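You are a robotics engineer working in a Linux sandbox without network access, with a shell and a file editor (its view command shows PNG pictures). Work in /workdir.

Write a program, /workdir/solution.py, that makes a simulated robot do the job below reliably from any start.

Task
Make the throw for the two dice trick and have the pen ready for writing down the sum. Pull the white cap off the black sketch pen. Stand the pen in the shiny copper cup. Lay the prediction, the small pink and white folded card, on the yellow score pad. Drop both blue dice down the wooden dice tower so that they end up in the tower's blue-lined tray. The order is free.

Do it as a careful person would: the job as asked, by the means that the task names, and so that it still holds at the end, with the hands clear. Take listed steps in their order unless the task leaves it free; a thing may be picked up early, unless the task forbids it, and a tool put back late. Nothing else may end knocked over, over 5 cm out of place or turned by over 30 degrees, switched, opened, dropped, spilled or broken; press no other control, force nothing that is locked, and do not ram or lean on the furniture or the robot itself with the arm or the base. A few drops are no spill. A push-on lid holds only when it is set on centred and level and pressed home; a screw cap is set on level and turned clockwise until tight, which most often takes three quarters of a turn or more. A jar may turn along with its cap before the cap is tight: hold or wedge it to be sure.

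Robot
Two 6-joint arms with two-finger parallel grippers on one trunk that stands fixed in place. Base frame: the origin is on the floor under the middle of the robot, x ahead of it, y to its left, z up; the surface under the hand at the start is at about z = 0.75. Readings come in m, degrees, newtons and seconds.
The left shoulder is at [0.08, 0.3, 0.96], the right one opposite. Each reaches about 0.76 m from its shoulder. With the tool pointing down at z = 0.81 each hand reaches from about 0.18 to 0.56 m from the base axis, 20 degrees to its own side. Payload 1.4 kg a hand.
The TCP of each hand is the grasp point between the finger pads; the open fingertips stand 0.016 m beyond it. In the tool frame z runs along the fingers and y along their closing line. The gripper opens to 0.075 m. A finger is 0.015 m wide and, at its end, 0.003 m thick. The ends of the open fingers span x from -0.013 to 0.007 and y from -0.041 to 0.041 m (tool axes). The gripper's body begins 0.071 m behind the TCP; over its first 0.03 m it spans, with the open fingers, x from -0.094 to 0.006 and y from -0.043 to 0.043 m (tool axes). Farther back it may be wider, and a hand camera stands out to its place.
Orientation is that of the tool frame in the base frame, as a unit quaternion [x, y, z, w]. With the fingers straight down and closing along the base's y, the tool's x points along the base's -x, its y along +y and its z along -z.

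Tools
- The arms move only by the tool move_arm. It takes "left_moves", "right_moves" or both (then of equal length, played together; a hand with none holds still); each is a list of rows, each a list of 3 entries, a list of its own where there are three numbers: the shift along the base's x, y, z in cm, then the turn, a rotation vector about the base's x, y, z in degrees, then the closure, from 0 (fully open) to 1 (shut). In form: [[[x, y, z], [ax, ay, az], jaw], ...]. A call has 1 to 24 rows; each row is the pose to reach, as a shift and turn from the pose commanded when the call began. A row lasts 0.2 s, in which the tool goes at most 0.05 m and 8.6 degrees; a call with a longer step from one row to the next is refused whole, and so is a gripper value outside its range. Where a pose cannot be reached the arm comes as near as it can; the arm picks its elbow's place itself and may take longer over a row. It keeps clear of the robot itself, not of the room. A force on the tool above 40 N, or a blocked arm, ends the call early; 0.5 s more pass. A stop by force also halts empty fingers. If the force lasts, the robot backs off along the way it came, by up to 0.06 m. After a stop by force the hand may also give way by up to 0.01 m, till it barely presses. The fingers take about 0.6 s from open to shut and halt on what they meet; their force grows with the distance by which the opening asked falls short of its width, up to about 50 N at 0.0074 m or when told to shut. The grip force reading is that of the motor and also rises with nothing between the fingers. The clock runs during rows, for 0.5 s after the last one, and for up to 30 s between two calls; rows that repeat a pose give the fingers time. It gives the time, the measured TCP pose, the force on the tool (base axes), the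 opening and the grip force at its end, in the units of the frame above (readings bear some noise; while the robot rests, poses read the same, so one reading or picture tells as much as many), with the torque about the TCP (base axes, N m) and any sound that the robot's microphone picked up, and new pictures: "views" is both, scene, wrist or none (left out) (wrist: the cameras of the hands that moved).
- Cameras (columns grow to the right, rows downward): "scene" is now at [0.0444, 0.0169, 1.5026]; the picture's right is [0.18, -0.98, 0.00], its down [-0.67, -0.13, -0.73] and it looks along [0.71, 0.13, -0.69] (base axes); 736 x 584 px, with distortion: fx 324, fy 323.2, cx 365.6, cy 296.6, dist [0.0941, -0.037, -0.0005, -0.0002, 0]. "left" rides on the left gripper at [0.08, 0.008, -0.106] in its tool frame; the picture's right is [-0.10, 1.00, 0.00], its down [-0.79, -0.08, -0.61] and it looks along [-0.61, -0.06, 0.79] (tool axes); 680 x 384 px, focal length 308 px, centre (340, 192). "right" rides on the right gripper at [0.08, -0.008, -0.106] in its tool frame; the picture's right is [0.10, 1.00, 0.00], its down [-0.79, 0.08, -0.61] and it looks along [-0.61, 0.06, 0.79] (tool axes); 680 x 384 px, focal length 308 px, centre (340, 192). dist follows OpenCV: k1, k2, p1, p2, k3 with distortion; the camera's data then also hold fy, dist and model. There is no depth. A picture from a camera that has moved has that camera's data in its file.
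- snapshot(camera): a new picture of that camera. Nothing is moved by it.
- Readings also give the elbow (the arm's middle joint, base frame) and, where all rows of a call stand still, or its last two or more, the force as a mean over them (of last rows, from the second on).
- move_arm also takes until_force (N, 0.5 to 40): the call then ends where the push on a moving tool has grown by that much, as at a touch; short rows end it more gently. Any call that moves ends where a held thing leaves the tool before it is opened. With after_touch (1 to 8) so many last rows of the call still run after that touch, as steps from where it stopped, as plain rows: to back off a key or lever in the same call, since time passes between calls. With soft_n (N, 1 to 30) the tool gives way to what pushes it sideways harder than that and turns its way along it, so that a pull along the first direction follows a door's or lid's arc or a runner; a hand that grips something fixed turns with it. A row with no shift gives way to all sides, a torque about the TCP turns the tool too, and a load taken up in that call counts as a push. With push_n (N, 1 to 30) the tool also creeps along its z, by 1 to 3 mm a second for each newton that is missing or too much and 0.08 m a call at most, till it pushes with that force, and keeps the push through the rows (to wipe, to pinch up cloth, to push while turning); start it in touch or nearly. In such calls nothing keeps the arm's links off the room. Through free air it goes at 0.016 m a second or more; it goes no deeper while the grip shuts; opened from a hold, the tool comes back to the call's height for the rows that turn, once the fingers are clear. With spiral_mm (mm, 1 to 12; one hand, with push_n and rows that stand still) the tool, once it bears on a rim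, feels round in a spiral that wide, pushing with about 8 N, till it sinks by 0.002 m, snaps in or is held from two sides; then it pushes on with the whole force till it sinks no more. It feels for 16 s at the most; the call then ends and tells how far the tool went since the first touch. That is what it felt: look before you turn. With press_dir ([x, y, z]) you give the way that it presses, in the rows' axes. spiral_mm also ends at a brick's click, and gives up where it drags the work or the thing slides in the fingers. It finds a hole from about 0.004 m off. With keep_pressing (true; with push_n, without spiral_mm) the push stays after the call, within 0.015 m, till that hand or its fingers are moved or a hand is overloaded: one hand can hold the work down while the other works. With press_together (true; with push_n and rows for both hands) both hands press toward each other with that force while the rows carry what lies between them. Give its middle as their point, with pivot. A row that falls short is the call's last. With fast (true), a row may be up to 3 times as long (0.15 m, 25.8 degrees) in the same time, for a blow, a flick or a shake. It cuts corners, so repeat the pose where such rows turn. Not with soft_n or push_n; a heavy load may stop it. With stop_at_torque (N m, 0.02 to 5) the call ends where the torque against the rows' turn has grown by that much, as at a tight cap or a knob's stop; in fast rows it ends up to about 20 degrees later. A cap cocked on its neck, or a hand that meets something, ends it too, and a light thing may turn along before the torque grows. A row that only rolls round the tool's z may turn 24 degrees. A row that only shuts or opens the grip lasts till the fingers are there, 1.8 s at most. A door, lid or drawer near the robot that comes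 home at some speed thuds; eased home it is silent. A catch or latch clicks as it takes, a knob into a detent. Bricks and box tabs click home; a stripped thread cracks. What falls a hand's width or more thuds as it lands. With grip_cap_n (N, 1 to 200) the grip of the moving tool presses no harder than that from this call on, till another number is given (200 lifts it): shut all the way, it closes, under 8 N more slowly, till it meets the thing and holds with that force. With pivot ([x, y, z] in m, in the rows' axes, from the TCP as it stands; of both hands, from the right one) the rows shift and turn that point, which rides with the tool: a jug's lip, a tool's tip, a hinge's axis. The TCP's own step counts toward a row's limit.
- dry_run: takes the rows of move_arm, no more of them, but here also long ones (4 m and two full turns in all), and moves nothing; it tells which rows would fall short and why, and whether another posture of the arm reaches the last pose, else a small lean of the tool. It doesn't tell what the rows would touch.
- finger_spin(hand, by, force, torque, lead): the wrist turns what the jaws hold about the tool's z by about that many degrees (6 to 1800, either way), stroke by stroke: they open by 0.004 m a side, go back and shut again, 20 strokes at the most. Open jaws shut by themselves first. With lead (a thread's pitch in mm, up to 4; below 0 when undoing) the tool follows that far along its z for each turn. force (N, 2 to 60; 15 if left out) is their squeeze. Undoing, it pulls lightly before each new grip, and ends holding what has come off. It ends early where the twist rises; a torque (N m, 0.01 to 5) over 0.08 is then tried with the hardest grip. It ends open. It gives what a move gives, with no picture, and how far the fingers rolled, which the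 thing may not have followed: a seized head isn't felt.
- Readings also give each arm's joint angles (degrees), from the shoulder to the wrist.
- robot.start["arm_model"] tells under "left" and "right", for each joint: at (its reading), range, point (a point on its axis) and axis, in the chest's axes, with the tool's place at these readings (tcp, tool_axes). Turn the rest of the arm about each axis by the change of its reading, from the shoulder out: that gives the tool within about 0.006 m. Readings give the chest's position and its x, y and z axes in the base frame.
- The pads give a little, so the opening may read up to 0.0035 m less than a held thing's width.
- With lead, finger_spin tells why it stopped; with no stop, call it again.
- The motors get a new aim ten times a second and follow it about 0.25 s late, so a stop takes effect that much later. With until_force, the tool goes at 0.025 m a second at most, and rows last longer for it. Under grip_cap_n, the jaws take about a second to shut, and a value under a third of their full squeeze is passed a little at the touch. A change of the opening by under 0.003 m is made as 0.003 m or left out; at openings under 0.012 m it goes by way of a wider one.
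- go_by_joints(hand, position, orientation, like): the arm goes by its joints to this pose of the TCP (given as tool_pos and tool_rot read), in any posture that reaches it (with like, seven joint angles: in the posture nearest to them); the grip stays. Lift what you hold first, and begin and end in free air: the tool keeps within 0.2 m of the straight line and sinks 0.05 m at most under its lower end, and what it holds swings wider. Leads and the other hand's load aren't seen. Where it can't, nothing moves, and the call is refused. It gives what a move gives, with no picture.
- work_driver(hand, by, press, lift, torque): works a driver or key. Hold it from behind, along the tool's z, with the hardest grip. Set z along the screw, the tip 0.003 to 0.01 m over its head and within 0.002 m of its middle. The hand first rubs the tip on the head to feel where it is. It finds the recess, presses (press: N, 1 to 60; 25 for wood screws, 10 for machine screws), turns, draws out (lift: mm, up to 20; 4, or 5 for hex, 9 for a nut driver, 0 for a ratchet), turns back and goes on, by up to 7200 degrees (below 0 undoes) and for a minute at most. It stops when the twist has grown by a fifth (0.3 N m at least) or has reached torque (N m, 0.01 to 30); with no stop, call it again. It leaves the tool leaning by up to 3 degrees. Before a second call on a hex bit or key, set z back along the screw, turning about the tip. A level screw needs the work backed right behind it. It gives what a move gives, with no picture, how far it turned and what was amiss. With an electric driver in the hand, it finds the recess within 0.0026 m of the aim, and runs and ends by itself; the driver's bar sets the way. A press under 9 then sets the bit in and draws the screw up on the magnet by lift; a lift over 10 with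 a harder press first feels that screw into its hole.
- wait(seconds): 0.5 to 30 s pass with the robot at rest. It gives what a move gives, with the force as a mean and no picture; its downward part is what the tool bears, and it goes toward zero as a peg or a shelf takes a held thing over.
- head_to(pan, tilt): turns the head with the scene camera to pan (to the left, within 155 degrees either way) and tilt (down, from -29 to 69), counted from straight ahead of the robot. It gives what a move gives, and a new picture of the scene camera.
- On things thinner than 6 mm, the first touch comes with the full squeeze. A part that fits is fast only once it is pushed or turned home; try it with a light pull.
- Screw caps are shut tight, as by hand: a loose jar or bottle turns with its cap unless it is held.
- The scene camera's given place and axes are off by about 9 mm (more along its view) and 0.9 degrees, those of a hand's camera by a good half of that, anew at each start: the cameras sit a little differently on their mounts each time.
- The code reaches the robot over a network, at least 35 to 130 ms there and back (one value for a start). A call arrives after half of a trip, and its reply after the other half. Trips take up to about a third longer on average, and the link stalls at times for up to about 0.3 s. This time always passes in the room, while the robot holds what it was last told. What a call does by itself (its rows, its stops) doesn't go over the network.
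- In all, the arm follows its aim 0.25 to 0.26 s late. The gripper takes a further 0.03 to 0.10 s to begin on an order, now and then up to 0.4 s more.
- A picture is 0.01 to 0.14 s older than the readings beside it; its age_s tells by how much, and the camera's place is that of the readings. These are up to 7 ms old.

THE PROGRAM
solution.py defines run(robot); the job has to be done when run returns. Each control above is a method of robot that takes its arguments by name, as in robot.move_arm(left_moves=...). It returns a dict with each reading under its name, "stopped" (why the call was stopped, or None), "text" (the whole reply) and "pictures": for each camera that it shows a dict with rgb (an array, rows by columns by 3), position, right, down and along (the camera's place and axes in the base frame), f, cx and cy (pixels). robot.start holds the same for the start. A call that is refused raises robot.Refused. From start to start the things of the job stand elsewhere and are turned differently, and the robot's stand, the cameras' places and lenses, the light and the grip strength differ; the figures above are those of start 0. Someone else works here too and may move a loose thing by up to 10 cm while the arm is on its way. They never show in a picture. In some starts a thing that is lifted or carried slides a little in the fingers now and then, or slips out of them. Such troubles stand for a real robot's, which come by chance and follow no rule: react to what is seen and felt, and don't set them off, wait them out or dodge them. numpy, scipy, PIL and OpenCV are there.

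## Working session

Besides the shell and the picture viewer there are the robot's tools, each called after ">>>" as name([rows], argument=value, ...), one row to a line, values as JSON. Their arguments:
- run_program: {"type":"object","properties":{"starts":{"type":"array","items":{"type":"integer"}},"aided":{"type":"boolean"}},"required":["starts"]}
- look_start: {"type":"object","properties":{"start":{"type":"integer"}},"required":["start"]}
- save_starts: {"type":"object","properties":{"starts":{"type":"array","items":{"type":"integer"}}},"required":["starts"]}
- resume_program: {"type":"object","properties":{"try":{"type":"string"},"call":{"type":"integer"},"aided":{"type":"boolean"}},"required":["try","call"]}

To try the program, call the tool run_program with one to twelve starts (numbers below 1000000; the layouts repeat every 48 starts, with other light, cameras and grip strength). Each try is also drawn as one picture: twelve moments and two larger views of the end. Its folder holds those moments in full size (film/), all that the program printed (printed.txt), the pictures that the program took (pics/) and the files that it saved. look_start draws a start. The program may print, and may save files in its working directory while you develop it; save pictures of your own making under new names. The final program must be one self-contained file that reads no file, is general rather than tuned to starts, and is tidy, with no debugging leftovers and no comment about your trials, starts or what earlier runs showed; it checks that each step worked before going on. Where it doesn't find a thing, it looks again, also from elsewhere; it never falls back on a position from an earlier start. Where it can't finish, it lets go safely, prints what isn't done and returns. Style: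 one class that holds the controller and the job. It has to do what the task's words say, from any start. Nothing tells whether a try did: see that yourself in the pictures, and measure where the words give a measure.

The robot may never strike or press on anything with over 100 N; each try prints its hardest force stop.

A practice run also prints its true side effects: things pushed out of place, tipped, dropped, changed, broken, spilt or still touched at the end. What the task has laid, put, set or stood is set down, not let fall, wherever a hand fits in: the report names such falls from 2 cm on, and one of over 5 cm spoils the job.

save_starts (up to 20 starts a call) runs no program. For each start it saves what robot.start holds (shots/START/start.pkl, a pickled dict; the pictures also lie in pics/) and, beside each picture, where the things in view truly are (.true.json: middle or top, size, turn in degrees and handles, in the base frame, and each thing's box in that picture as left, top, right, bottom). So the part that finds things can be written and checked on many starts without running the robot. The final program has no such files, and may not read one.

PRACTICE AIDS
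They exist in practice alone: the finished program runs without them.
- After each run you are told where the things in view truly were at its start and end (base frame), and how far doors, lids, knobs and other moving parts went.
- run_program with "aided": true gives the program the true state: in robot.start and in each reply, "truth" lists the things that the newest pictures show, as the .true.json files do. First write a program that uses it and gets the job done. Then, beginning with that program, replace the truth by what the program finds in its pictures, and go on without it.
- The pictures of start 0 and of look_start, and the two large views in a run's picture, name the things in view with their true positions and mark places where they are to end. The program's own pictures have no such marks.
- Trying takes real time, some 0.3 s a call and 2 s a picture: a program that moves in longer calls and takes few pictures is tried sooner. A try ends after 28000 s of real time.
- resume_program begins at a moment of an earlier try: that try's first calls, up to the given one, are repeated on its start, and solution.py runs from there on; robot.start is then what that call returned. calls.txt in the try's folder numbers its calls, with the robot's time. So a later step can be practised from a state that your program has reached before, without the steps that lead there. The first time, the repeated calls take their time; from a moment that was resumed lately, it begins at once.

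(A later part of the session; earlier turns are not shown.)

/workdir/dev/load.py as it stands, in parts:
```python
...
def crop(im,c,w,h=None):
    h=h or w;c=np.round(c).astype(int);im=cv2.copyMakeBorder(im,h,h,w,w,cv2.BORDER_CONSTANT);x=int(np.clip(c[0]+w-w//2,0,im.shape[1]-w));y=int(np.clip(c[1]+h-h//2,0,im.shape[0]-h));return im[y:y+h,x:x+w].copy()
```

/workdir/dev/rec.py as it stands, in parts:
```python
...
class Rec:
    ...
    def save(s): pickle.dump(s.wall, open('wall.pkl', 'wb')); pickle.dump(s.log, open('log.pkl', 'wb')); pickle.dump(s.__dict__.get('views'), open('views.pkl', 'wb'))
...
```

>>> run_program(starts=[14423,14433,14401,14405,14408,14411,14414,14417])

```text
start 14423: the program ran to its end; ended at 629 s after 237 calls; force stops 0; side effects: none; picture: runs/041_start14423/film.png
truly, at the start (base frame, m): black sketch pen middle [0.445, 0.094, 0.755], turned -85.0 degrees; folded card middle [0.56, 0.214, 0.75], turned -59.0 degrees; score pad middle [0.727, 0.138, 0.754], turned -64.0 degrees; blue die middle [0.523, 0.093, 0.759], turned 160.0 degrees; dice tower middle [0.712, -0.231, 0.865], turned 103.0 degrees; blue die middle [0.674, -0.043, 0.759], turned -135.0 degrees; conjuring cup middle [0.429, 0.264, 0.79], turned 3.0 degrees; pen cap middle [0.44, 0.151, 0.755], turned -85.0 degrees; folded card leaf middle [0.553, 0.211, 0.764], turned to 0.3 degrees (shut -50.0, open 120.0); paper drawer middle [0.529, -0.55, 0.643], slid to 0.0 (shut 0.0, open 0.3); dice drawer middle [0.529, 0.55, 0.643], slid to 0.0 (shut 0.0, open 0.3); white die middle [0.635, 0.645, 0.758], turned -40.0 degrees
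truly, at the end (base frame, m): black sketch pen middle [0.427, 0.265, 0.818], turned -119.0 degrees; folded card middle [0.729, 0.149, 0.758], turned -15.0 degrees; score pad middle [0.727, 0.138, 0.754], turned -64.0 degrees; dice tower middle [0.712, -0.231, 0.865], turned 103.0 degrees; blue die middle [0.759, -0.206, 0.765], turned 50.0 degrees; dice tray middle [0.445, 0.735, 0.769], turned -88.0 degrees; conjuring cup middle [0.429, 0.264, 0.79], turned 3.0 degrees
truly, parts that move: folded card leaf turns from -50 (shut) to 120 (open) degrees: 0.3 at the start, 0.3 to 3.4 on the way, 0.6 at the end; paper drawer slides from 0 (shut) to 300 (open) mm: 0 at the start, 0 to 0 on the way, 0 at the end; dice drawer slides from 0 (shut) to 300 (open) mm: 0 at the start, 0 to 0 on the way, 0 at the end; card box tongue turns from 0 (shut) to 95 (open) degrees: -7 at the start, -7 to -7 on the way, -7 at the end; card box flap turns from 0 (shut) to 90 (open) degrees: 37 at the start, 37 to 37 on the way, 37 at the end; card box right tab turns from 90 (shut) to 95 (open) degrees: 80 at the start, 80 to 80 on the way, 80 at the end
Setback: the first die is nowhere to be seen
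Setback: the first die is nowhere to be seen
NOT done: both dice down the tower, into its tray
Done: the card on the pad
Done: the cap off the pen and the pen in the cup

start 14433: the program ran to its end; ended at 380 s after 160 calls; force stops 0; side effects: none; picture: runs/041_start14433/film.png
truly, at the start (base frame, m): black sketch pen middle [0.395, 0.094, 0.755], turned -85.0 degrees; copper cup top [0.433, 0.342, 0.754], turned -25.0 degrees; folded card middle [0.484, 0.195, 0.75], turned 89.0 degrees; score pad middle [0.699, 0.12, 0.754], turned 175.0 degrees; blue die middle [0.406, -0.017, 0.759], turned -82.0 degrees; dice tower middle [0.603, -0.317, 0.865], turned -56.0 degrees; blue die middle [0.699, -0.086, 0.759], turned -148.0 degrees; conjuring cup middle [0.433, 0.342, 0.79], turned -25.0 degrees; folded card leaf middle [0.491, 0.195, 0.764], turned to 0.3 degrees (shut -50.0, open 120.0); pen cap middle [0.39, 0.151, 0.755], turned -85.0 degrees; paper drawer middle [0.479, -0.55, 0.643], slid to 0.0 (shut 0.0, open 0.3); dice drawer middle [0.479, 0.55, 0.643], slid to 0.0 (shut 0.0, open 0.3); white die middle [0.585, 0.645, 0.758], turned -40.0 degrees
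truly, at the end (base frame, m): black sketch pen middle [0.432, 0.342, 0.818], turned -101.0 degrees; copper cup top [0.433, 0.342, 0.754], turned -25.0 degrees; folded card middle [0.697, 0.12, 0.758], turned 140.0 degrees; score pad middle [0.699, 0.12, 0.754], turned 175.0 degrees; blue die middle [0.527, -0.372, 0.765], turned 107.0 degrees; dice tower middle [0.603, -0.317, 0.865], turned -56.0 degrees; blue die middle [0.522, -0.352, 0.765], turned 86.0 degrees; dice tray middle [0.395, 0.735, 0.769], turned -88.0 degrees; conjuring cup middle [0.433, 0.342, 0.79], turned -25.0 degrees; dice drawer middle [0.479, 0.55, 0.643], slid to 0.0 (shut 0.0, open 0.3)
truly, parts that move: folded card leaf turns from -50 (shut) to 120 (open) degrees: 0.3 at the start, 0.3 to 4.2 on the way, 0.3 at the end; paper drawer slides from 0 (shut) to 300 (open) mm: 0 at the start, 0 to 0 on the way, 0 at the end; dice drawer slides from 0 (shut) to 300 (open) mm: 0 at the start, 0 to 0 on the way, 0 at the end; card box tongue turns from 0 (shut) to 95 (open) degrees: -7 at the start, -7 to -7 on the way, -7 at the end; card box flap turns from 0 (shut) to 90 (open) degrees: 37 at the start, 37 to 37 on the way, 37 at the end; number nine tile turns from 0 (shut) to 118 (open) degrees: -0 at the start, -0 to -0 on the way, -0 at the end
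Done: both dice down the tower, into its tray
Done: the card on the pad
Done: the cap off the pen and the pen in the cup

start 14401: the program ran to its end; ended at 397 s after 171 calls; force stops 0; side effects: none; picture: runs/041_start14401/film.png
truly, at the start (base frame, m): black sketch pen middle [0.395, 0.044, 0.755], turned -85.0 degrees; copper cup top [0.523, 0.268, 0.754], turned 41.0 degrees; folded card middle [0.425, 0.218, 0.75], turned -178.0 degrees; score pad middle [0.648, 0.022, 0.754], turned -123.0 degrees; blue die middle [0.395, -0.07, 0.759], turned 75.0 degrees; dice tower middle [0.677, -0.336, 0.865], turned 23.0 degrees; blue die middle [0.715, -0.148, 0.759], turned -17.0 degrees; folded card leaf middle [0.425, 0.225, 0.764], turned to 0.3 degrees (shut -50.0, open 120.0); conjuring cup middle [0.523, 0.268, 0.79], turned 41.0 degrees; pen cap middle [0.39, 0.101, 0.755], turned -85.0 degrees; dice drawer middle [0.479, 0.5, 0.643], slid to 0.0 (shut 0.0, open 0.3); white die middle [0.585, 0.595, 0.758], turned -40.0 degrees; white die middle [0.55, 0.65, 0.758], turned -78.0 degrees; dice tray middle [0.395, 0.685, 0.769], turned -88.0 degrees; white die middle [0.615, 0.65, 0.758], turned -110.0 degrees
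truly, at the end (base frame, m): black sketch pen middle [0.525, 0.272, 0.818], turned -120.0 degrees; copper cup top [0.523, 0.268, 0.754], turned 41.0 degrees; folded card middle [0.636, 0.014, 0.758], turned 133.0 degrees; score pad middle [0.648, 0.022, 0.754], turned -123.0 degrees; blue die middle [0.683, -0.427, 0.765], turned 57.0 degrees; dice tower middle [0.677, -0.336, 0.865], turned 23.0 degrees; blue die middle [0.726, -0.396, 0.765], turned 118.0 degrees; dice tray middle [0.395, 0.685, 0.769], turned -88.0 degrees; paper drawer middle [0.479, -0.6, 0.643], slid to 0.0 (shut 0.0, open 0.3); white die middle [0.55, 0.65, 0.758], turned -78.0 degrees; dice drawer middle [0.479, 0.5, 0.643], slid to 0.0 (shut 0.0, open 0.3)
truly, parts that move: folded card leaf turns from -50 (shut) to 120 (open) degrees: 0.3 at the start, 0.3 to 5.9 on the way, 0.6 at the end; dice drawer slides from 0 (shut) to 300 (open) mm: 0 at the start, 0 to 0 on the way, 0 at the end; paper drawer slides from 0 (shut) to 300 (open) mm: 0 at the start, 0 to 0 on the way, 0 at the end; card box tongue turns from 0 (shut) to 95 (open) degrees: -7 at the start, -7 to -7 on the way, -7 at the end; card box flap turns from 0 (shut) to 90 (open) degrees: 37 at the start, 37 to 37 on the way, 37 at the end; card box right tab turns from 90 (shut) to 95 (open) degrees: 80 at the start, 80 to 80 on the way, 80 at the end; number nine tile turns from 0 (shut) to 118 (open) degrees: -0 at the start, -0 to -0 on the way, -0 at the end; number eight tile turns from 0 (shut) to 118 (open) degrees: -0 at the start, -0 to -0 on the way, -0 at the end
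Done: both dice down the tower, into its tray
Done: the card on the pad
Done: the cap off the pen and the pen in the cup

start 14405: the program ran to its end; ended at 459 s after 189 calls; force stops 0; side effects: none; picture: runs/041_start14405/film.png
truly, at the start (base frame, m): black sketch pen middle [0.395, 0.044, 0.755], turned -85.0 degrees; folded card middle [0.49, 0.09, 0.75], turned -155.0 degrees; score pad middle [0.635, 0.203, 0.754], turned 90.0 degrees; blue die middle [0.458, -0.056, 0.759], turned 126.0 degrees; dice tower middle [0.601, -0.247, 0.865], turned -107.0 degrees; blue die middle [0.653, -0.044, 0.759], turned -161.0 degrees; conjuring cup middle [0.389, 0.186, 0.79], turned 121.0 degrees; pen cap middle [0.39, 0.101, 0.755], turned -85.0 degrees; folded card leaf middle [0.487, 0.096, 0.764], turned to 0.3 degrees (shut -50.0, open 120.0); dice drawer middle [0.479, 0.5, 0.643], slid to 0.0 (shut 0.0, open 0.3); white die middle [0.585, 0.595, 0.758], turned -40.0 degrees; paper drawer middle [0.479, -0.6, 0.643], slid to 0.0 (shut 0.0, open 0.3); white die middle [0.55, 0.65, 0.758], turned -78.0 degrees; dice tray middle [0.395, 0.685, 0.769], turned -88.0 degrees; white die middle [0.615, 0.65, 0.758], turned -110.0 degrees
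truly, at the end (base frame, m): black sketch pen middle [0.388, 0.185, 0.818], turned -125.0 degrees; folded card middle [0.638, 0.195, 0.758], turned 128.0 degrees; score pad middle [0.635, 0.203, 0.754], turned 90.0 degrees; blue die middle [0.494, -0.232, 0.765], turned -167.0 degrees; dice tower middle [0.601, -0.247, 0.865], turned -107.0 degrees; blue die middle [0.526, -0.205, 0.765], turned -57.0 degrees; dice tray middle [0.395, 0.685, 0.769], turned -88.0 degrees; white die middle [0.55, 0.65, 0.758], turned -78.0 degrees; dice drawer middle [0.479, 0.5, 0.643], slid to 0.0 (shut 0.0, open 0.3); white die middle [0.585, 0.595, 0.758], turned -40.0 degrees
truly, parts that move: folded card leaf turns from -50 (shut) to 120 (open) degrees: 0.3 at the start, 0.3 to 3 on the way, 1 at the end; dice drawer slides from 0 (shut) to 300 (open) mm: 0 at the start, 0 to 0 on the way, 0 at the end; paper drawer slides from 0 (shut) to 300 (open) mm: 0 at the start, 0 to 0 on the way, 0 at the end; card box tongue turns from 0 (shut) to 95 (open) degrees: -7 at the start, -7 to -7 on the way, -7 at the end; card box flap turns from 0 (shut) to 90 (open) degrees: 37 at the start, 37 to 37 on the way, 37 at the end; number nine tile turns from 0 (shut) to 118 (open) degrees: -0 at the start, -0 to -0 on the way, -0 at the end
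Setback: the first die has been moved
Done: both dice down the tower, into its tray
Done: the card on the pad
Done: the cap off the pen and the pen in the cup

start 14408: the program ran to its end; ended at 445 s after 183 calls; force stops 0; side effects: none; picture: runs/041_start14408/film.png
truly, at the start (base frame, m): black sketch pen middle [0.395, 0.094, 0.755], turned -85.0 degrees; copper cup top [0.367, 0.293, 0.754], turned 163.0 degrees; folded card middle [0.511, 0.355, 0.75], turned -120.0 degrees; score pad middle [0.644, 0.109, 0.754], turned 100.0 degrees; blue die middle [0.519, -0.091, 0.759], turned -17.0 degrees; dice tower middle [0.672, -0.285, 0.865], turned -179.0 degrees; blue die middle [0.565, -0.002, 0.759], turned -133.0 degrees; conjuring cup middle [0.367, 0.293, 0.79], turned 163.0 degrees; folded card leaf middle [0.505, 0.358, 0.764], turned to 0.3 degrees (shut -50.0, open 120.0); pen cap middle [0.39, 0.151, 0.755], turned -85.0 degrees; dice drawer middle [0.479, 0.55, 0.643], slid to 0.0 (shut 0.0, open 0.3); paper drawer middle [0.479, -0.55, 0.643], slid to 0.0 (shut 0.0, open 0.3); white die middle [0.585, 0.645, 0.758], turned -40.0 degrees; dice tray middle [0.395, 0.735, 0.769], turned -88.0 degrees
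truly, at the end (base frame, m): black sketch pen middle [0.373, 0.27, 0.814], turned 101.0 degrees; copper cup top [0.367, 0.293, 0.754], turned 163.0 degrees; folded card middle [0.647, 0.104, 0.758], turned 133.0 degrees; score pad middle [0.644, 0.109, 0.754], turned 100.0 degrees; blue die middle [0.697, -0.276, 0.765], turned -138.0 degrees; dice tower middle [0.672, -0.285, 0.865], turned -179.0 degrees; blue die middle [0.659, -0.222, 0.765], turned -144.0 degrees; dice tray middle [0.395, 0.735, 0.769], turned -88.0 degrees; conjuring cup middle [0.367, 0.293, 0.79], turned 163.0 degrees; dice drawer middle [0.479, 0.55, 0.643], slid to 0.0 (shut 0.0, open 0.3); paper drawer middle [0.479, -0.55, 0.643], slid to 0.0 (shut 0.0, open 0.3)
truly, parts that move: folded card leaf turns from -50 (shut) to 120 (open) degrees: 0.3 at the start, 0.3 to 3.6 on the way, 0.8 at the end; dice drawer slides from 0 (shut) to 300 (open) mm: 0 at the start, 0 to 0 on the way, 0 at the end; paper drawer slides from 0 (shut) to 300 (open) mm: 0 at the start, 0 to 0 on the way, 0 at the end; card box tongue turns from 0 (shut) to 95 (open) degrees: -7 at the start, -7 to -7 on the way, -7 at the end; card box flap turns from 0 (shut) to 90 (open) degrees: 37 at the start, 37 to 37 on the way, 37 at the end; dice cage turns from 0 (shut) to 180 (open) degrees: 0 at the start, 0 to 0 on the way, 0 at the end; number nine tile turns from 0 (shut) to 118 (open) degrees: -0 at the start, -0 to -0 on the way, -0 at the end; number eight tile turns from 0 (shut) to 118 (open) degrees: -0 at the start, -0 to -0 on the way, -0 at the end
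Done: both dice down the tower, into its tray
Done: the card on the pad
Done: the cap off the pen and the pen in the cup

start 14411: the program ran to its end; ended at 521 s after 214 calls; force stops 0; side effects: none; picture: runs/041_start14411/film.png
truly, at the start (base frame, m): black sketch pen middle [0.345, 0.044, 0.755], turned -85.0 degrees; copper cup top [0.41, 0.1, 0.754], turned 176.0 degrees; folded card middle [0.423, 0.283, 0.75], turned -63.0 degrees; score pad middle [0.651, 0.063, 0.754], turned -142.0 degrees; blue die middle [0.364, -0.079, 0.759], turned 113.0 degrees; dice tower middle [0.543, -0.385, 0.865], turned 133.0 degrees; blue die middle [0.585, -0.125, 0.759], turned -180.0 degrees; folded card leaf middle [0.416, 0.28, 0.764], turned to 0.3 degrees (shut -50.0, open 120.0); conjuring cup middle [0.41, 0.1, 0.79], turned 176.0 degrees; pen cap middle [0.34, 0.101, 0.755], turned -85.0 degrees; dice drawer middle [0.429, 0.5, 0.643], slid to 0.0 (shut 0.0, open 0.3); white die middle [0.535, 0.595, 0.758], turned -40.0 degrees; white die middle [0.5, 0.65, 0.758], turned -78.0 degrees; dice tray middle [0.345, 0.685, 0.769], turned -88.0 degrees; white die middle [0.565, 0.65, 0.758], turned -110.0 degrees; card box tongue middle [0.794, -0.286, 0.769], turned to -7.0 degrees (shut 0.0, open 95.0)
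truly, at the end (base frame, m): black sketch pen middle [0.41, 0.1, 0.818], turned -138.0 degrees; folded card middle [0.647, 0.086, 0.758], turned -2.0 degrees; score pad middle [0.651, 0.063, 0.754], turned -142.0 degrees; blue die middle [0.582, -0.301, 0.765], turned 87.0 degrees; dice tower middle [0.543, -0.385, 0.865], turned 133.0 degrees; blue die middle [0.588, -0.389, 0.765], turned -32.0 degrees; dice tray middle [0.345, 0.685, 0.769], turned -88.0 degrees; white die middle [0.5, 0.65, 0.758], turned -78.0 degrees; paper drawer middle [0.429, -0.6, 0.643], slid to 0.0 (shut 0.0, open 0.3); dice drawer middle [0.429, 0.5, 0.643], slid to 0.0 (shut 0.0, open 0.3); white die middle [0.535, 0.595, 0.758], turned -40.0 degrees
truly, parts that move: folded card leaf turns from -50 (shut) to 120 (open) degrees: 0.3 at the start, 0.3 to 7.5 on the way, 0.8 at the end; dice drawer slides from 0 (shut) to 300 (open) mm: 0 at the start, 0 to 0 on the way, 0 at the end; card box tongue turns from 0 (shut) to 95 (open) degrees: -7 at the start, -7 to -7 on the way, -7 at the end; card box flap turns from 0 (shut) to 90 (open) degrees: 37 at the start, 37 to 37 on the way, 37 at the end; paper drawer slides from 0 (shut) to 300 (open) mm: 0 at the start, 0 to 0 on the way, 0 at the end; card box right tab turns from 90 (shut) to 95 (open) degrees: 80 at the start, 80 to 80 on the way, 80 at the end; number nine tile turns from 0 (shut) to 118 (open) degrees: -0 at the start, -0 to -0 on the way, -0 at the end; number eight tile turns from 0 (shut) to 118 (open) degrees: -0 at the start, -0 to -0 on the way, -0 at the end
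Done: both dice down the tower, into its tray
Done: the card on the pad
Done: the cap off the pen and the pen in the cup

start 14414: the program ran to its end; ended at 467 s after 203 calls; force stops 0; side effects: none; picture: runs/041_start14414/film.png
truly, at the start (base frame, m): black sketch pen middle [0.395, 0.144, 0.755], turned -85.0 degrees; copper cup top [0.397, 0.401, 0.754], turned 20.0 degrees; folded card middle [0.483, 0.341, 0.75], turned 178.0 degrees; score pad middle [0.602, 0.087, 0.754], turned -97.0 degrees; blue die middle [0.47, 0.052, 0.759], turned -29.0 degrees; dice tower middle [0.635, -0.225, 0.865], turned -177.0 degrees; blue die middle [0.549, -0.046, 0.759], turned -157.0 degrees; conjuring cup middle [0.397, 0.401, 0.79], turned 20.0 degrees; folded card leaf middle [0.484, 0.349, 0.764], turned to 0.3 degrees (shut -50.0, open 120.0); pen cap middle [0.39, 0.201, 0.755], turned -85.0 degrees; paper drawer middle [0.479, -0.5, 0.643], slid to 0.0 (shut 0.0, open 0.3); dice drawer middle [0.479, 0.6, 0.643], slid to 0.0 (shut 0.0, open 0.3)
truly, at the end (base frame, m): black sketch pen middle [0.396, 0.399, 0.818], turned -101.0 degrees; copper cup top [0.397, 0.401, 0.754], turned 20.0 degrees; folded card middle [0.593, 0.076, 0.758], turned 163.0 degrees; score pad middle [0.602, 0.087, 0.754], turned -97.0 degrees; blue die middle [0.654, -0.185, 0.765], turned -80.0 degrees; dice tower middle [0.635, -0.225, 0.865], turned -177.0 degrees; blue die middle [0.658, -0.148, 0.765], turned 78.0 degrees; conjuring cup middle [0.397, 0.401, 0.79], turned 20.0 degrees; dice tray middle [0.395, 0.785, 0.769], turned -88.0 degrees
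truly, parts that move: folded card leaf turns from -50 (shut) to 120 (open) degrees: 0.3 at the start, -0.9 to 4 on the way, 0.7 at the end; paper drawer slides from 0 (shut) to 300 (open) mm: 0 at the start, 0 to 0 on the way, 0 at the end; dice drawer slides from 0 (shut) to 300 (open) mm: 0 at the start, 0 to 0 on the way, 0 at the end; card box tongue turns from 0 (shut) to 95 (open) degrees: -7 at the start, -7 to -7 on the way, -7 at the end; card box flap turns from 0 (shut) to 90 (open) degrees: 37 at the start, 37 to 37 on the way, 37 at the end; number nine tile turns from 0 (shut) to 118 (open) degrees: -0 at the start, -0 to -0 on the way, -0 at the end; card box right tab turns from 90 (shut) to 95 (open) degrees: 80 at the start, 80 to 80 on the way, 80 at the end
Setback: the card has been moved
Done: both dice down the tower, into its tray
Done: the card on the pad
Done: the cap off the pen and the pen in the cup

start 14417: the program ran to its end; ended at 428 s after 181 calls; force stops 0; side effects: none; picture: runs/041_start14417/film.png
truly, at the start (base frame, m): black sketch pen middle [0.395, 0.094, 0.755], turned -85.0 degrees; folded card middle [0.458, 0.107, 0.75], turned -164.0 degrees; score pad middle [0.627, 0.242, 0.754], turned -31.0 degrees; blue die middle [0.436, -0.142, 0.759], turned -173.0 degrees; dice tower middle [0.543, -0.335, 0.865], turned -30.0 degrees; blue die middle [0.657, -0.074, 0.759], turned 131.0 degrees; conjuring cup middle [0.325, 0.256, 0.79], turned 53.0 degrees; pen cap middle [0.39, 0.151, 0.755], turned -85.0 degrees; folded card leaf middle [0.456, 0.114, 0.764], turned to 0.3 degrees (shut -50.0, open 120.0); paper drawer middle [0.479, -0.55, 0.643], slid to 0.0 (shut 0.0, open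 0.3); dice drawer middle [0.479, 0.55, 0.643], slid to 0.0 (shut 0.0, open 0.3); white die middle [0.585, 0.645, 0.758], turned -40.0 degrees
truly, at the end (base frame, m): black sketch pen middle [0.325, 0.257, 0.818], turned 98.0 degrees; folded card middle [0.618, 0.225, 0.758], turned 128.0 degrees; score pad middle [0.627, 0.242, 0.754], turned -30.0 degrees; blue die middle [0.477, -0.427, 0.765], turned -113.0 degrees; dice tower middle [0.543, -0.335, 0.865], turned -29.0 degrees; blue die middle [0.472, -0.39, 0.765], turned -68.0 degrees; dice tray middle [0.395, 0.735, 0.769], turned -88.0 degrees; conjuring cup middle [0.325, 0.256, 0.79], turned 53.0 degrees; dice drawer middle [0.479, 0.55, 0.643], slid to 0.0 (shut 0.0, open 0.3); paper drawer middle [0.479, -0.55, 0.643], slid to 0.0 (shut 0.0, open 0.3)
truly, parts that move: folded card leaf turns from -50 (shut) to 120 (open) degrees: 0.3 at the start, 0.3 to 1.9 on the way, 1.1 at the end; paper drawer slides from 0 (shut) to 300 (open) mm: 0 at the start, 0 to 0 on the way, 0 at the end; dice drawer slides from 0 (shut) to 300 (open) mm: 0 at the start, 0 to 0 on the way, 0 at the end; card box tongue turns from 0 (shut) to 95 (open) degrees: -7 at the start, -7 to -7 on the way, -7 at the end; card box flap turns from 0 (shut) to 90 (open) degrees: 37 at the start, 37 to 37 on the way, 37 at the end; number nine tile turns from 0 (shut) to 118 (open) degrees: -0 at the start, -0 to -0 on the way, -0 at the end; number eight tile turns from 0 (shut) to 118 (open) degrees: -0 at the start, -0 to -0 on the way, -0 at the end; number seven tile turns from 0 (shut) to 118 (open) degrees: -0 at the start, -0 to -0 on the way, -0 at the end
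Done: both dice down the tower, into its tray
Done: the card on the pad
Done: the cap off the pen and the pen in the cup
```

View /workdir/runs/041_start14423/film.png

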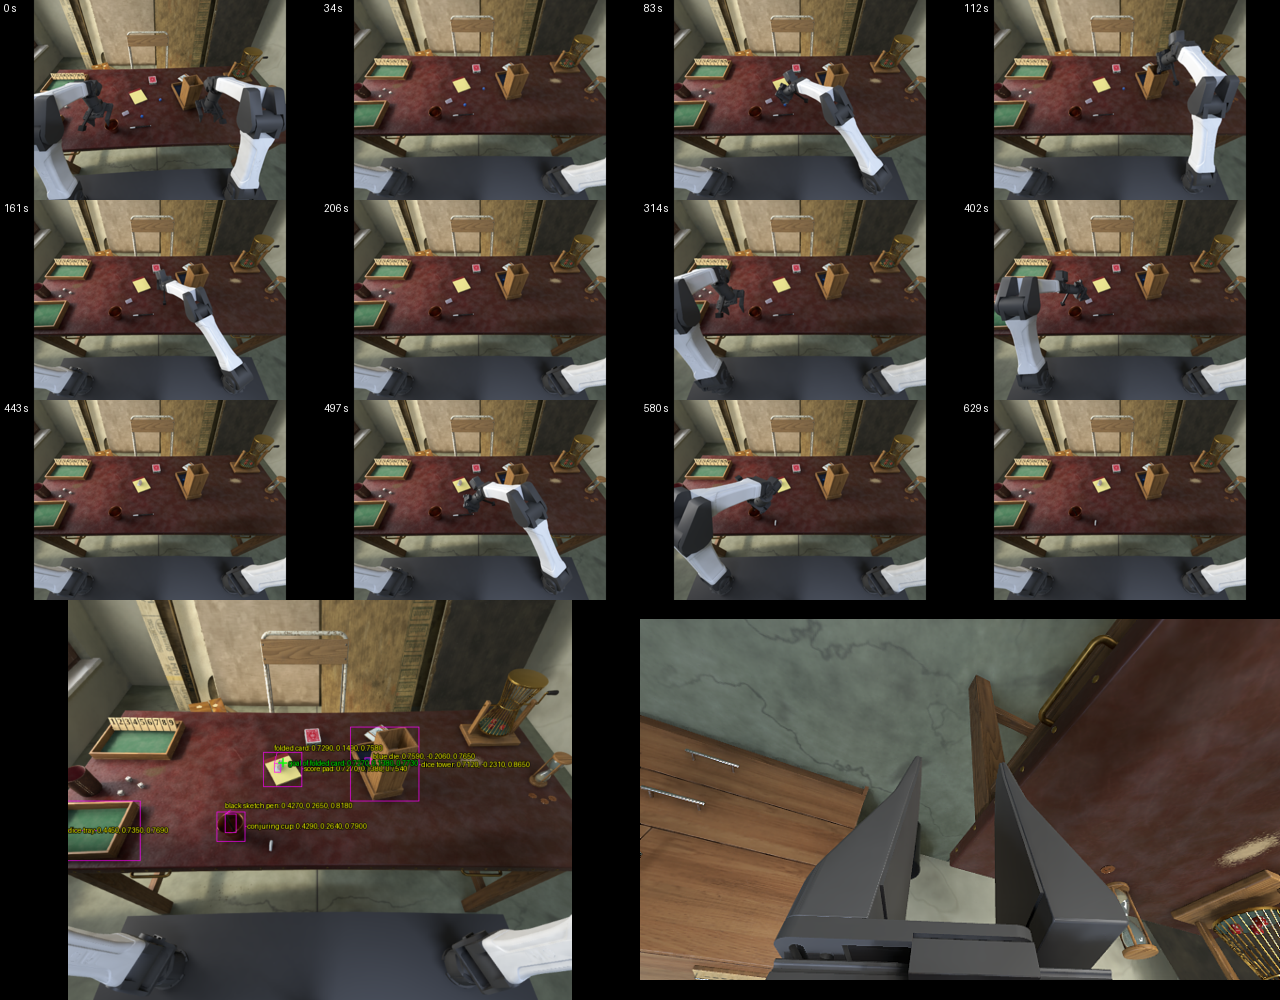

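```bash
cd /workdir/runs/041_start14423 && ls . film; ls pics | head -150 | tr '\n' ' '; cut -c1-140 calls.txt | head -110
```

```text
.:
calls.txt
film
film.png
pics
printed.txt
solution.py

film:
00_0s.png
01_34s.png
02_83s.png
03_112s.png
04_161s.png
05_206s.png
06_314s.png
07_402s.png
08_443s.png
09_497s.png
10_580s.png
11_629s.png
000_left.json 000_left.png 000_right.json 000_right.png 000_scene.json 000_scene.png 004_scene.json 004_scene.png 005_scene.json 005_scene.png 008_left.json 008_left.png 010_left.json 010_left.png 017_right.json 017_right.png 019_right.json 019_right.png 022_scene.json 022_scene.png 025_left.json 025_left.png 026_scene.json 026_scene.png 033_right.json 033_right.png 034_scene.json 034_scene.png 039_right.json 039_right.png 040_scene.json 040_scene.png 047_right.json 047_right.png 048_scene.json 048_scene.png 054_right.json 054_right.png 055_scene.json 055_scene.png 062_scene.json 062_scene.png 066_right.json 066_right.png 067_scene.json 067_scene.png 070_right.json 070_right.png 071_scene.json 071_scene.png 074_right.json 074_right.png 075_scene.json 075_scene.png 082_right.json 082_right.png 083_scene.json 083_scene.png 091_right.json 091_right.png 092_scene.json 092_scene.png 098_scene.json 098_scene.png 101_right.json 101_right.png 106_left.json 106_left.png 108_left.json 108_left.png 111_left.json 111_left.png 113_left.json 113_left.png 117_right.json 117_right.png 119_right.json 119_right.png 121_right.json 121_right.png 123_right.json 123_right.png 129_scene.json 129_scene.png 133_right.json 133_right.png 137_left.json 137_left.png 140_left.json 140_left.png 142_left.json 142_left.png 144_left.json 144_left.png 148_right.json 148_right.png 150_right.json 150_right.png 152_right.json 152_right.png 154_right.json 154_right.png 160_scene.json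 160_scene.png 163_right.json 163_right.png 168_left.json 168_left.png 169_scene.json 169_scene.png 172_left.json 172_left.png 173_scene.json 173_scene.png 176_left.json 176_left.png 177_scene.json 177_scene.png 182_left.json 182_left.png 183_scene.json 183_scene.png 190_left.json 190_left.png 191_scene.json 191_scene.png 197_scene.json 197_scene.png 200_right.json 200_right.png 205_left.json 205_left.png 206_scene.json 206_scene.png 211_right.json 211_right.png 212_scene.json 212_scene.png 215_right.json 215_right.png 216_scene.json 216_scene.png 221_right.json 221_right.png 224_left.json 224_left.png 232_left.json 232_left.png 240_left.json 240_left.png 1 4.2 s move_arm
2 8.5 s move_arm
3 9.7 s head_to
4 10.8 s snapshot
5 24.1 s move_arm
6 25.1 s move_arm
7 28.3 s move_arm
8 29.3 s move_arm
9 34.4 s move_arm
10 37.8 s move_arm
11 41.0 s move_arm
12 42.0 s move_arm
13 44.7 s move_arm
14 45.7 s move_arm
15 52.0 s move_arm
16 52.1 s snapshot
17 64.1 s move_arm
18 65.1 s move_arm
19 65.7 s snapshot
20 69.0 s move_arm
21 73.5 s move_arm
22 78.2 s move_arm
23 81.8 s move_arm
24 82.8 s move_arm
25 83.3 s snapshot
26 85.8 s move_arm
27 87.4 s move_arm
28 88.7 s move_arm
29 89.7 s move_arm
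30 89.8 s snapshot
31 93.7 s move_arm
32 95.0 s move_arm
33 97.0 s move_arm
34 103.2 s move_arm
35 104.2 s move_arm
36 104.7 s snapshot
37 110.0 s move_arm
38 112.2 s move_arm
39 113.5 s move_arm
40 114.7 s move_arm
41 115.7 s move_arm
42 115.8 s snapshot
43 122.3 s move_arm
44 123.6 s move_arm
45 126.0 s move_arm
46 131.6 s move_arm
47 131.7 s snapshot
48 144.4 s move_arm
49 147.6 s move_arm
50 148.6 s move_arm
51 149.2 s snapshot
52 152.1 s move_arm
53 154.3 s move_arm
54 155.4 s move_arm
55 156.0 s snapshot
56 158.5 s move_arm
57 160.1 s move_arm
58 161.1 s move_arm
59 161.3 s snapshot
60 164.4 s move_arm
61 166.2 s move_arm
62 168.2 s move_arm
63 172.6 s move_arm
64 176.1 s move_arm
65 177.1 s move_arm
66 177.4 s snapshot
67 182.6 s move_arm
68 183.8 s move_arm
69 185.1 s move_arm
70 187.1 s move_arm
71 188.3 s move_arm
72 189.5 s move_arm
73 190.6 s move_arm
74 190.7 s snapshot
75 196.9 s move_arm
76 198.1 s move_arm
77 200.5 s move_arm
78 205.8 s move_arm
79 205.9 s snapshot
80 219.7 s move_arm
81 220.7 s move_arm
82 227.9 s move_arm
83 231.6 s move_arm
84 235.2 s move_arm
85 236.3 s move_arm
86 240.3 s move_arm
87 241.3 s move_arm
88 245.2 s move_arm
89 246.2 s move_arm
90 249.5 s move_arm
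91 250.5 s move_arm
92 255.6 s move_arm
93 259.9 s move_arm
94 260.9 s move_arm
95 263.7 s move_arm
96 264.7 s move_arm
97 269.5 s move_arm
98 270.6 s move_arm
99 273.5 s move_arm
100 274.6 s move_arm
101 276.7 s wait
102 277.5 s go_by_joints
103 278.4 s go_by_joints
104 281.4 s move_arm
105 281.6 s snapshot
106 294.9 s move_arm
107 298.1 s move_arm
108 299.1 s move_arm
109 306.3 s move_arm
110 309.5 s move_arm
```

```bash
cd /workdir/runs/041_start14423/pics && python3 -c "
from PIL import Image
import numpy as np
names=['091_right','101_right','106_left','133_right','137_left','163_right']
ims=[Image.open(n+'.png').convert('RGB') for n in names]
W=Image.new('RGB',(1360,384*3))
for i,im in enumerate(ims): W.paste(im,((i%2)*680,(i//2)*384))
W.save('/workdir/view/a.png')
a=[Image.open(n+'_scene.png').convert('RGB').crop((400,160,540,310)).resize((560,600),Image.LANCZOS) for n in ('062','098')]
W=Image.new('RGB',(1120,600))
for i,im in enumerate(a): W.paste(im,(i*560,0))
W.save('/workdir/view/b.png')
"
```

```text
(no output)
```

View /workdir/view/a.png

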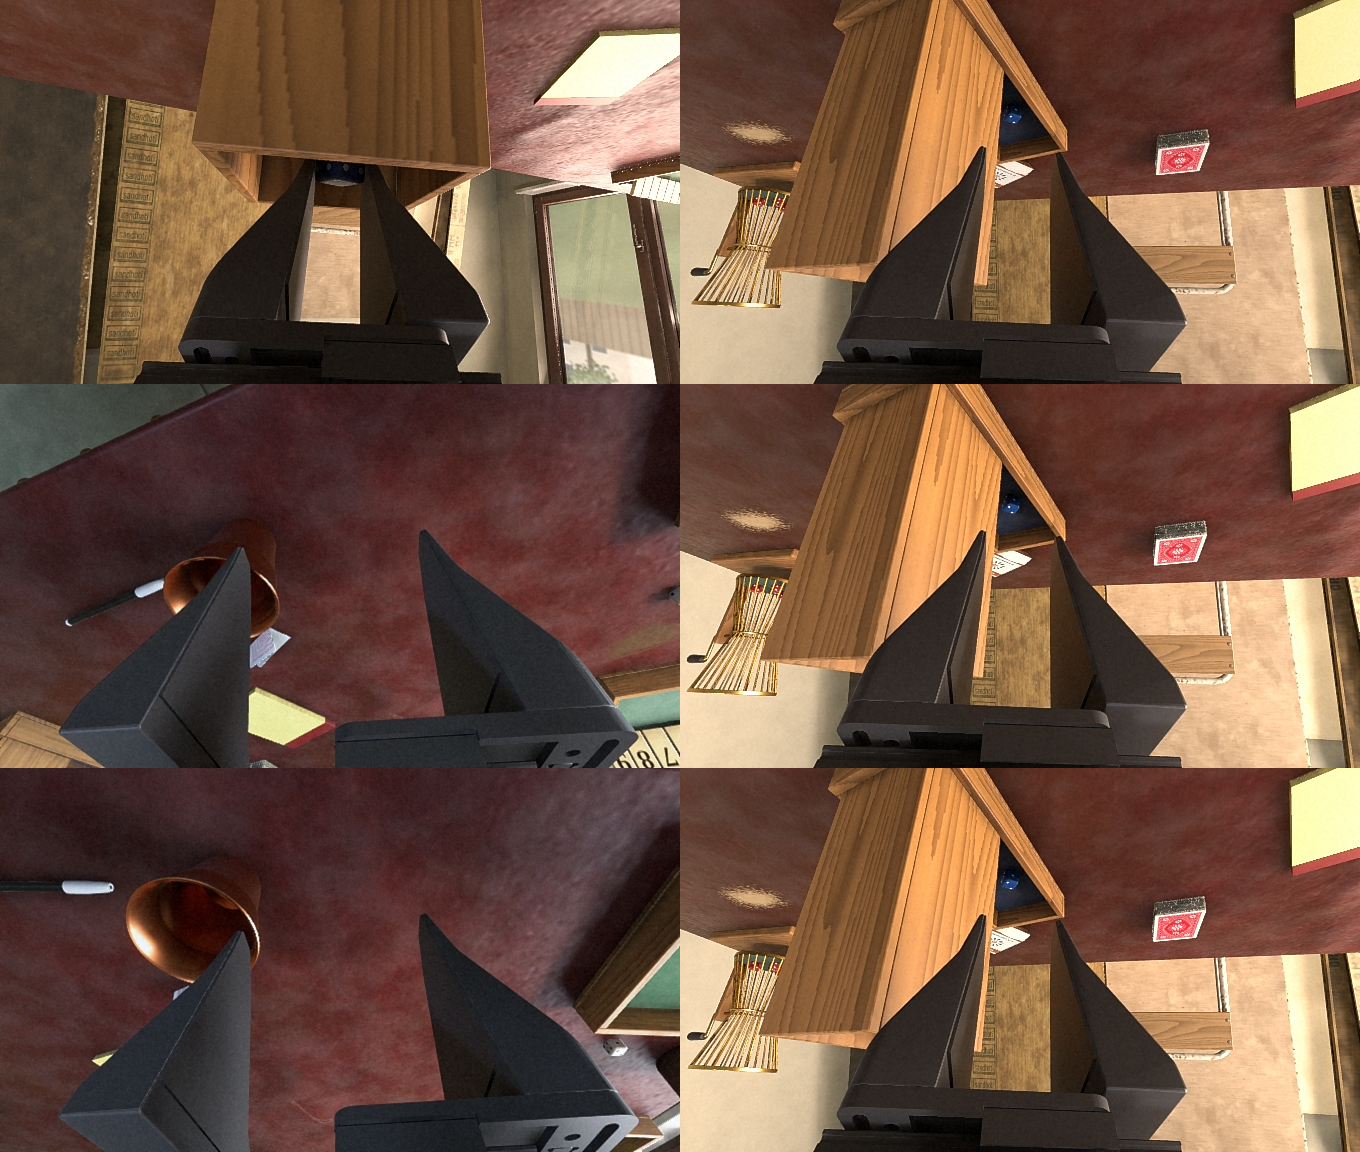

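View /workdir/view/b.png

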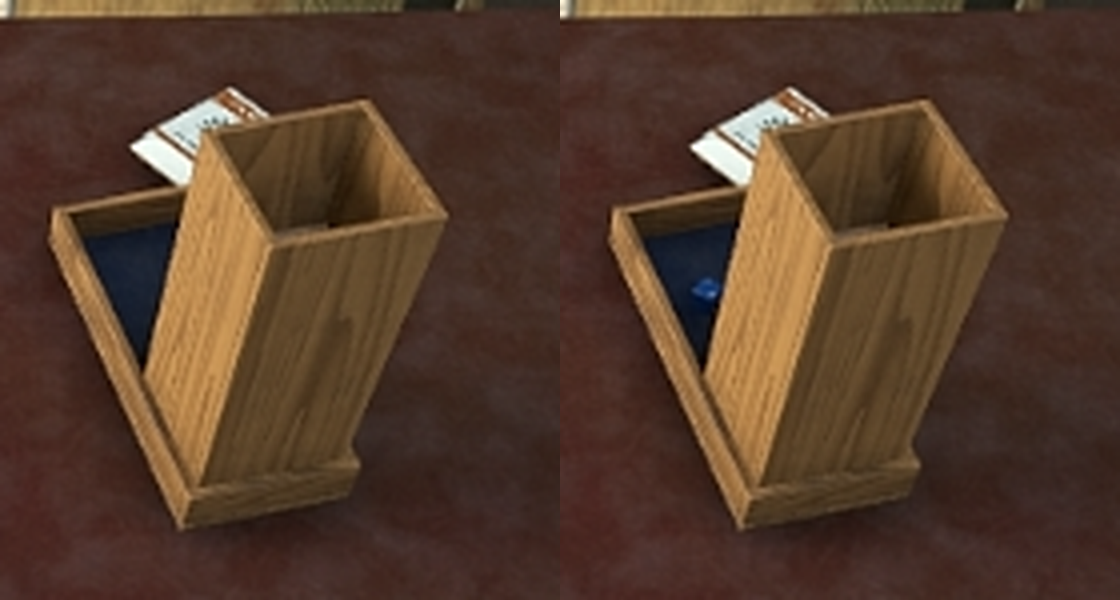

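```bash
cd /workdir/dev && cat t_g4.py; cat ed.py; sed -n 1,200p mock.py
```

```text
import sys
A3=sys.argv[1:];sys.argv=['x','[]','l'];sys.path.insert(0,'/workdir/dev');exec(open('/workdir/dev/t_shield.py').read().split("if __name__=='__main__':\n  rng")[0])
for lay in eval(A3[0]):
    M,d=setup(lay if isinstance(lay,int) else 8)
    if not isinstance(lay,int): d.places['tower']=lying(np.array(lay[:2])/1e3,lay[2])
    T=d.places['tower']
    for n in DICE: d.places.pop(n)
    for h in HANDS:
        drop,dp=d.plan_drop(OTHER[h])
        if not np.isfinite(drop): continue
        t0=time.time();c,p=d.plan_guard(h);t0=time.time()-t0
        dd=f"drop {drop:.1f} z{(placed(dp,PINCH)[2]-.93)*1e3:.0f} t{np.degrees(np.arccos(-dp[1][2,2])):.0f}"
        if p is None: print(lay,(T[0][:2]*1e3).round(),round(heading_of(T[1][:,0])),h,dd,'none',round(t0,1));continue
        q=chain(undo(T),p)
        print(lay,(T[0][:2]*1e3).round(),round(heading_of(T[1][:,0])),h,dd,f'guard {c:.1f} {t0:.1f}s',(placed(q,PALM)*1e3).round(),round(heading_of(q[1][:,2])),round(q[1][2,1]),flush=True)
def sub(f,a,b,n=1):
    s=open(f).read(); assert s.count(a)>=1,(f,a); open(f,'w').write(s.replace(a,b,n))
def swap(f,a,b,new):
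    s=open(f).read();i=s.index(a);j=s.index(b,i+1) if b else len(s);open(f,'w').write(s[:i]+new+s[j:])
A,B,C,D,E,F,G=['/workdir/src/'+x for x in 'a_head.py b_geom.py c_vision.py d_things.py e_core.py f_motion.py g_skills.py'.split()]
"""usage: mock.py seed0 seed1 [mode] ; kinematic mock with stubbed vision. mode: m=moves, s=slips, v=verbose"""
exec(open('/workdir/dev/t_find.py').read().split("if __name__")[0])
exec(open('/workdir/dev/rec.py').read())
import io,contextlib
START=pickle.load(open('/workdir/shots/1/start.pkl','rb'))
WID={'die':.017,'card':.008,'pen':.0067,'barrel':.0067,'cap':.0086}
class Mock:
    class Refused(Exception): pass
    def __init__(s,layout,rng,mode):
        s.start=START;s.rng=rng;s.mode=mode;s.t=0;s.log=[0];s.hits=Counter();s.notes=[]
        s.q={h:np.delete(np.array(START[h+'_joint angles'],float),2) for h in HANDS};s.cmd={h:forward(h,s.q[h]) for h in HANDS}
        s.w={h:.075 for h in HANDS};s.P={k:tplaces(layout,k)[0] for k in('tower','cup','pad','pen','card')}
        s.P['a die'],s.P['b die']=tplaces(layout,'die');s.H={};s.got=Counter();s.moves=2*('m' in mode);s.slips=1*('s' in mode)
    def reading(s,stopped=None):
        r={'stopped':stopped,'text':'','pictures':START['pictures'],'time':s.t};s.log.append(0)
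        for h in HANDS: r[h+'_joint angles']=np.insert(s.q[h],2,0);r[h+'_width']=s.w[h];r[h+'_force']=0
        return r
    def wait(s,seconds): s.t+=seconds;return s.reading()
    def land(s,h):
        n,g=s.H.pop(h);p=chain(forward(h,s.q[h]),undo(g))
        if any(m==n for m,_ in s.H.values()): return
        m=middle_of(n,p);k=n.split()[-1]
        if k=='die' and m[2]>.955 and abs(placed(undo(s.P['tower']),m)[:2]-[0,SHAFT_MIDDLE]).max()<.035: s.got['tower']+=1
        elif k=='card' and length((m-s.P['pad'][0])[:2])<.04: s.got['pad']+=1
        elif k=='barrel' and p[1][2,0]>.8 and length((m-s.P['cup'][0])[:2])<.03: s.got['cup']+=1
        else:
            if p[0][2]>.77: s.notes.append(f'fall {n} {p[0][2]-.75:.2f}')
            hd=heading_of(p[1][:,0]);q=lying(m-rot_z(hd)@kind_of(n).mark.mean(0),hd);s.P[n]=q
            if p[0][2]>.79: s.displace(n,.03,.1)
    def displace(s,n,a,b):
        for _ in range(200):
            old=s.P[n];m=middle_of(n,old)+s.rng.uniform(a,b)*rot_z(s.rng.uniform(0,360))[:,0];hd=heading_of(old[1][:,0])+s.rng.uniform(-35,35)
            q=lying(m-rot_z(hd)@kind_of(n).mark.mean(0),hd);pts=np.vstack(body_of(n,q)+[middle_of(n,q)[None]])
            if .3<m[0] and range_from(hands_by_range(m)[0],m)<.72 and abs(m[1])<.47 and all(solid_distance(so,pts).min()>.015 for o in s.P if o!=n for so in bounds(o,s.P[o])):
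                s.P[n]=q;s.notes.append(f'moved {n} {m[:2].round(2)}');return
    def move_arm(s,left_moves=None,right_moves=None,views=None):
        h='left' if left_moves else 'right';rows=left_moves or right_moves;p0,a0=s.cmd[h];assert 0<len(rows)<=24
        prev=s.cmd[h];s.t+=.5
        for sh,tu,j in rows:
            c=(p0+np.array(sh)/100,rot_vector(np.array(tu,float))@a0);s.t+=.2
            if length(c[0]-prev[0])>.05 or length(turn_between(prev[1],c[1]))>8.6: raise s.Refused('step')
            prev=s.cmd[h]=c;aim=inverse(h,*c)
            if aim is None: s.hits['unreach']+=1;continue
            before=forward(h,s.q[h]);s.q[h]=np.clip(s.q[h],aim-JOINT_FRICTION,aim+JOINT_FRICTION);pose=forward(h,s.q[h])
            tip=placed(pose,PINCH);want=.075*(1-j)
            if want>.02 and h in s.H: s.land(h)
            if j==1 and s.w[h]>.02:
                held={n:chain(forward(o,s.q[o]),undo(g)) for o,(n,g) in s.H.items()}
                for n,p in {**s.P,**held}.items():
                    if n.split()[-1] in WID and min(solid_distance(so,tip[None])[0] for so in bounds(n,p))<.006:
                        s.P.pop(n,None);g=chain(undo(p),pose)
                        if n=='pen' and n in held: s.H['right']=('barrel',s.H['right'][1]);n,g='cap',chain(undo(CAP_SEAT),g)
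                        s.H[h]=(n,g);break
            s.w[h]=WID[s.H[h][0].split()[-1]] if h in s.H else want
            sp=arm_spheres(h,s.q[h],hand_spheres(s.w[h],s.d.mount(h)));o=HANDS[h=='left']
            for n,p in list(s.P.items()):
                gap=min((solid_distance(so,sp[:,:3])-sp[:,3]).min() for so in bounds(n,p))
                if n.endswith('die') and j==1 and h not in s.H and gap<.004: s.P[n]=(p[0]+(pose[0]-before[0])*[1,1,0],p[1])
                elif gap<-.002 and not(n=='card' and s.w[h]>.02): s.hits[f"{n}#{len(s.log)}"]+=1
                if s.moves and n!='tower' and length(tip-middle_of(n,p))<.09 and pose[0][2]<before[0][2]-.003 and s.rng.random()<.05 and length((tip-middle_of(n,p))[:2])<.06: s.moves-=1;s.displace(n,.07,.1)
            so=arm_spheres(o,s.q[o],hand_spheres(s.w[o],s.d.mount(o)))
            if (cdist(sp[:,:3],so[:,:3])-sp[:,3:]-so[:,3]).min()<0: s.hits['partner']+=1
            if (sp[:,2]-sp[:,3]).min()<.742: s.hits['table']+=1
            if s.slips and h in s.H and pose[0][2]>.79 and s.rng.random()<.008: s.slips-=1;s.land(h);s.w[h]=0;return s.reading('left the tool')
        return s.reading()
class Stub(DiceTrick):
    def prepare(s):
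        s.robot.d=s
        for h in HANDS: s.drive(h,[solve(h,np.array([0.27,0.3*SIDE[h],0.93]),tool_axes(0)),PARKED])
        s.clutter=np.zeros(MAP_SHAPE,bool);s.room=None
    def look(s,h,calibrate=True): s.send(h,[s.aim[h]]*2);return {}
    def look_ahead(s): return {}
    def truth(s,n):
        P=s.robot.P
        if n in DICE:
            c=[p for k,p in P.items() if k.endswith('die') and not any(o in DICE and o!=n and length(q[0]-p[0])<.012 for o,q in s.places.items())]
            return min(c,key=lambda p:length(p[0]-s.places[n][0]) if n in s.places else 0,default=None)
        return P.get(n) or (P.get('pen') if n=='barrel' else None)
    def without_others(s,n,v): return []
    def locate(s,n,views,turns=0):
        p=s.truth(n)
        if p is not None: s.places[n]=(p[0]+s.robot.rng.normal(0,.0007,3)*[1,1,0],p[1])
        return p is not None
    def is_faint(s,n,v,sharpness,least): return True
    def anchor(s,h): s.aim[h]=s.read_joints(h);s.robot.cmd[h]=forward(h,s.aim[h])
    def survey(s):
        for h in HANDS: s.park(h)
        s.places={}
        for n in("tower","cup","pad",*DICE,*(["pen"] if s.capped else ["barrel","cap"]),"card"): s.locate(n,[])
        taken=np.zeros(MAP_SHAPE,bool);P=map_points(np.argwhere(~taken))+0.001*UP
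        for so in s.obstacles(): taken|=(solid_distance(so,P)<0.002).reshape(MAP_SHAPE)
        taken|=((P[:,0]<.27)|(P[:,0]>.85)|(abs(P[:,1])>.5)).reshape(MAP_SHAPE);s.room=map_distance(taken);return {}
    def count_dice(s,v): return s.robot.got['tower']
    def share_covered(s,v): return s.robot.got['pad']
    def standing_likeness(s,v): return s.robot.got['cup']
    def refit_held(s,*a,**k): pass
def fit_place(n,v,m,h): return 0,M.P.get('pen') or lying(m,0)
def likeness(*a): return float('pen' in M.P)
if __name__=='__main__':
  mode=(sys.argv+[''])[3]
  for seed in range(int(sys.argv[1]),int(sys.argv[2])):
    M=Mock(seed%20,np.random.default_rng(seed),mode);d=Stub(M);out=io.StringIO()
    if 'v' in mode: instrument(d,M,sys.stdout)
    with contextlib.redirect_stdout(out): d.run()
    ok=[M.got[k] for k in('tower','pad','cup')]==[2,1,1];S=Counter(l[9:] for l in out.getvalue().splitlines() if l.startswith('Setb'))
    if not ok or M.hits or 'q' not in mode: print(seed,'ok' if ok else 'FAIL',f'{M.t:.0f}s',dict(M.hits) or '',dict(S) or '',*M.notes,flush=True)
```

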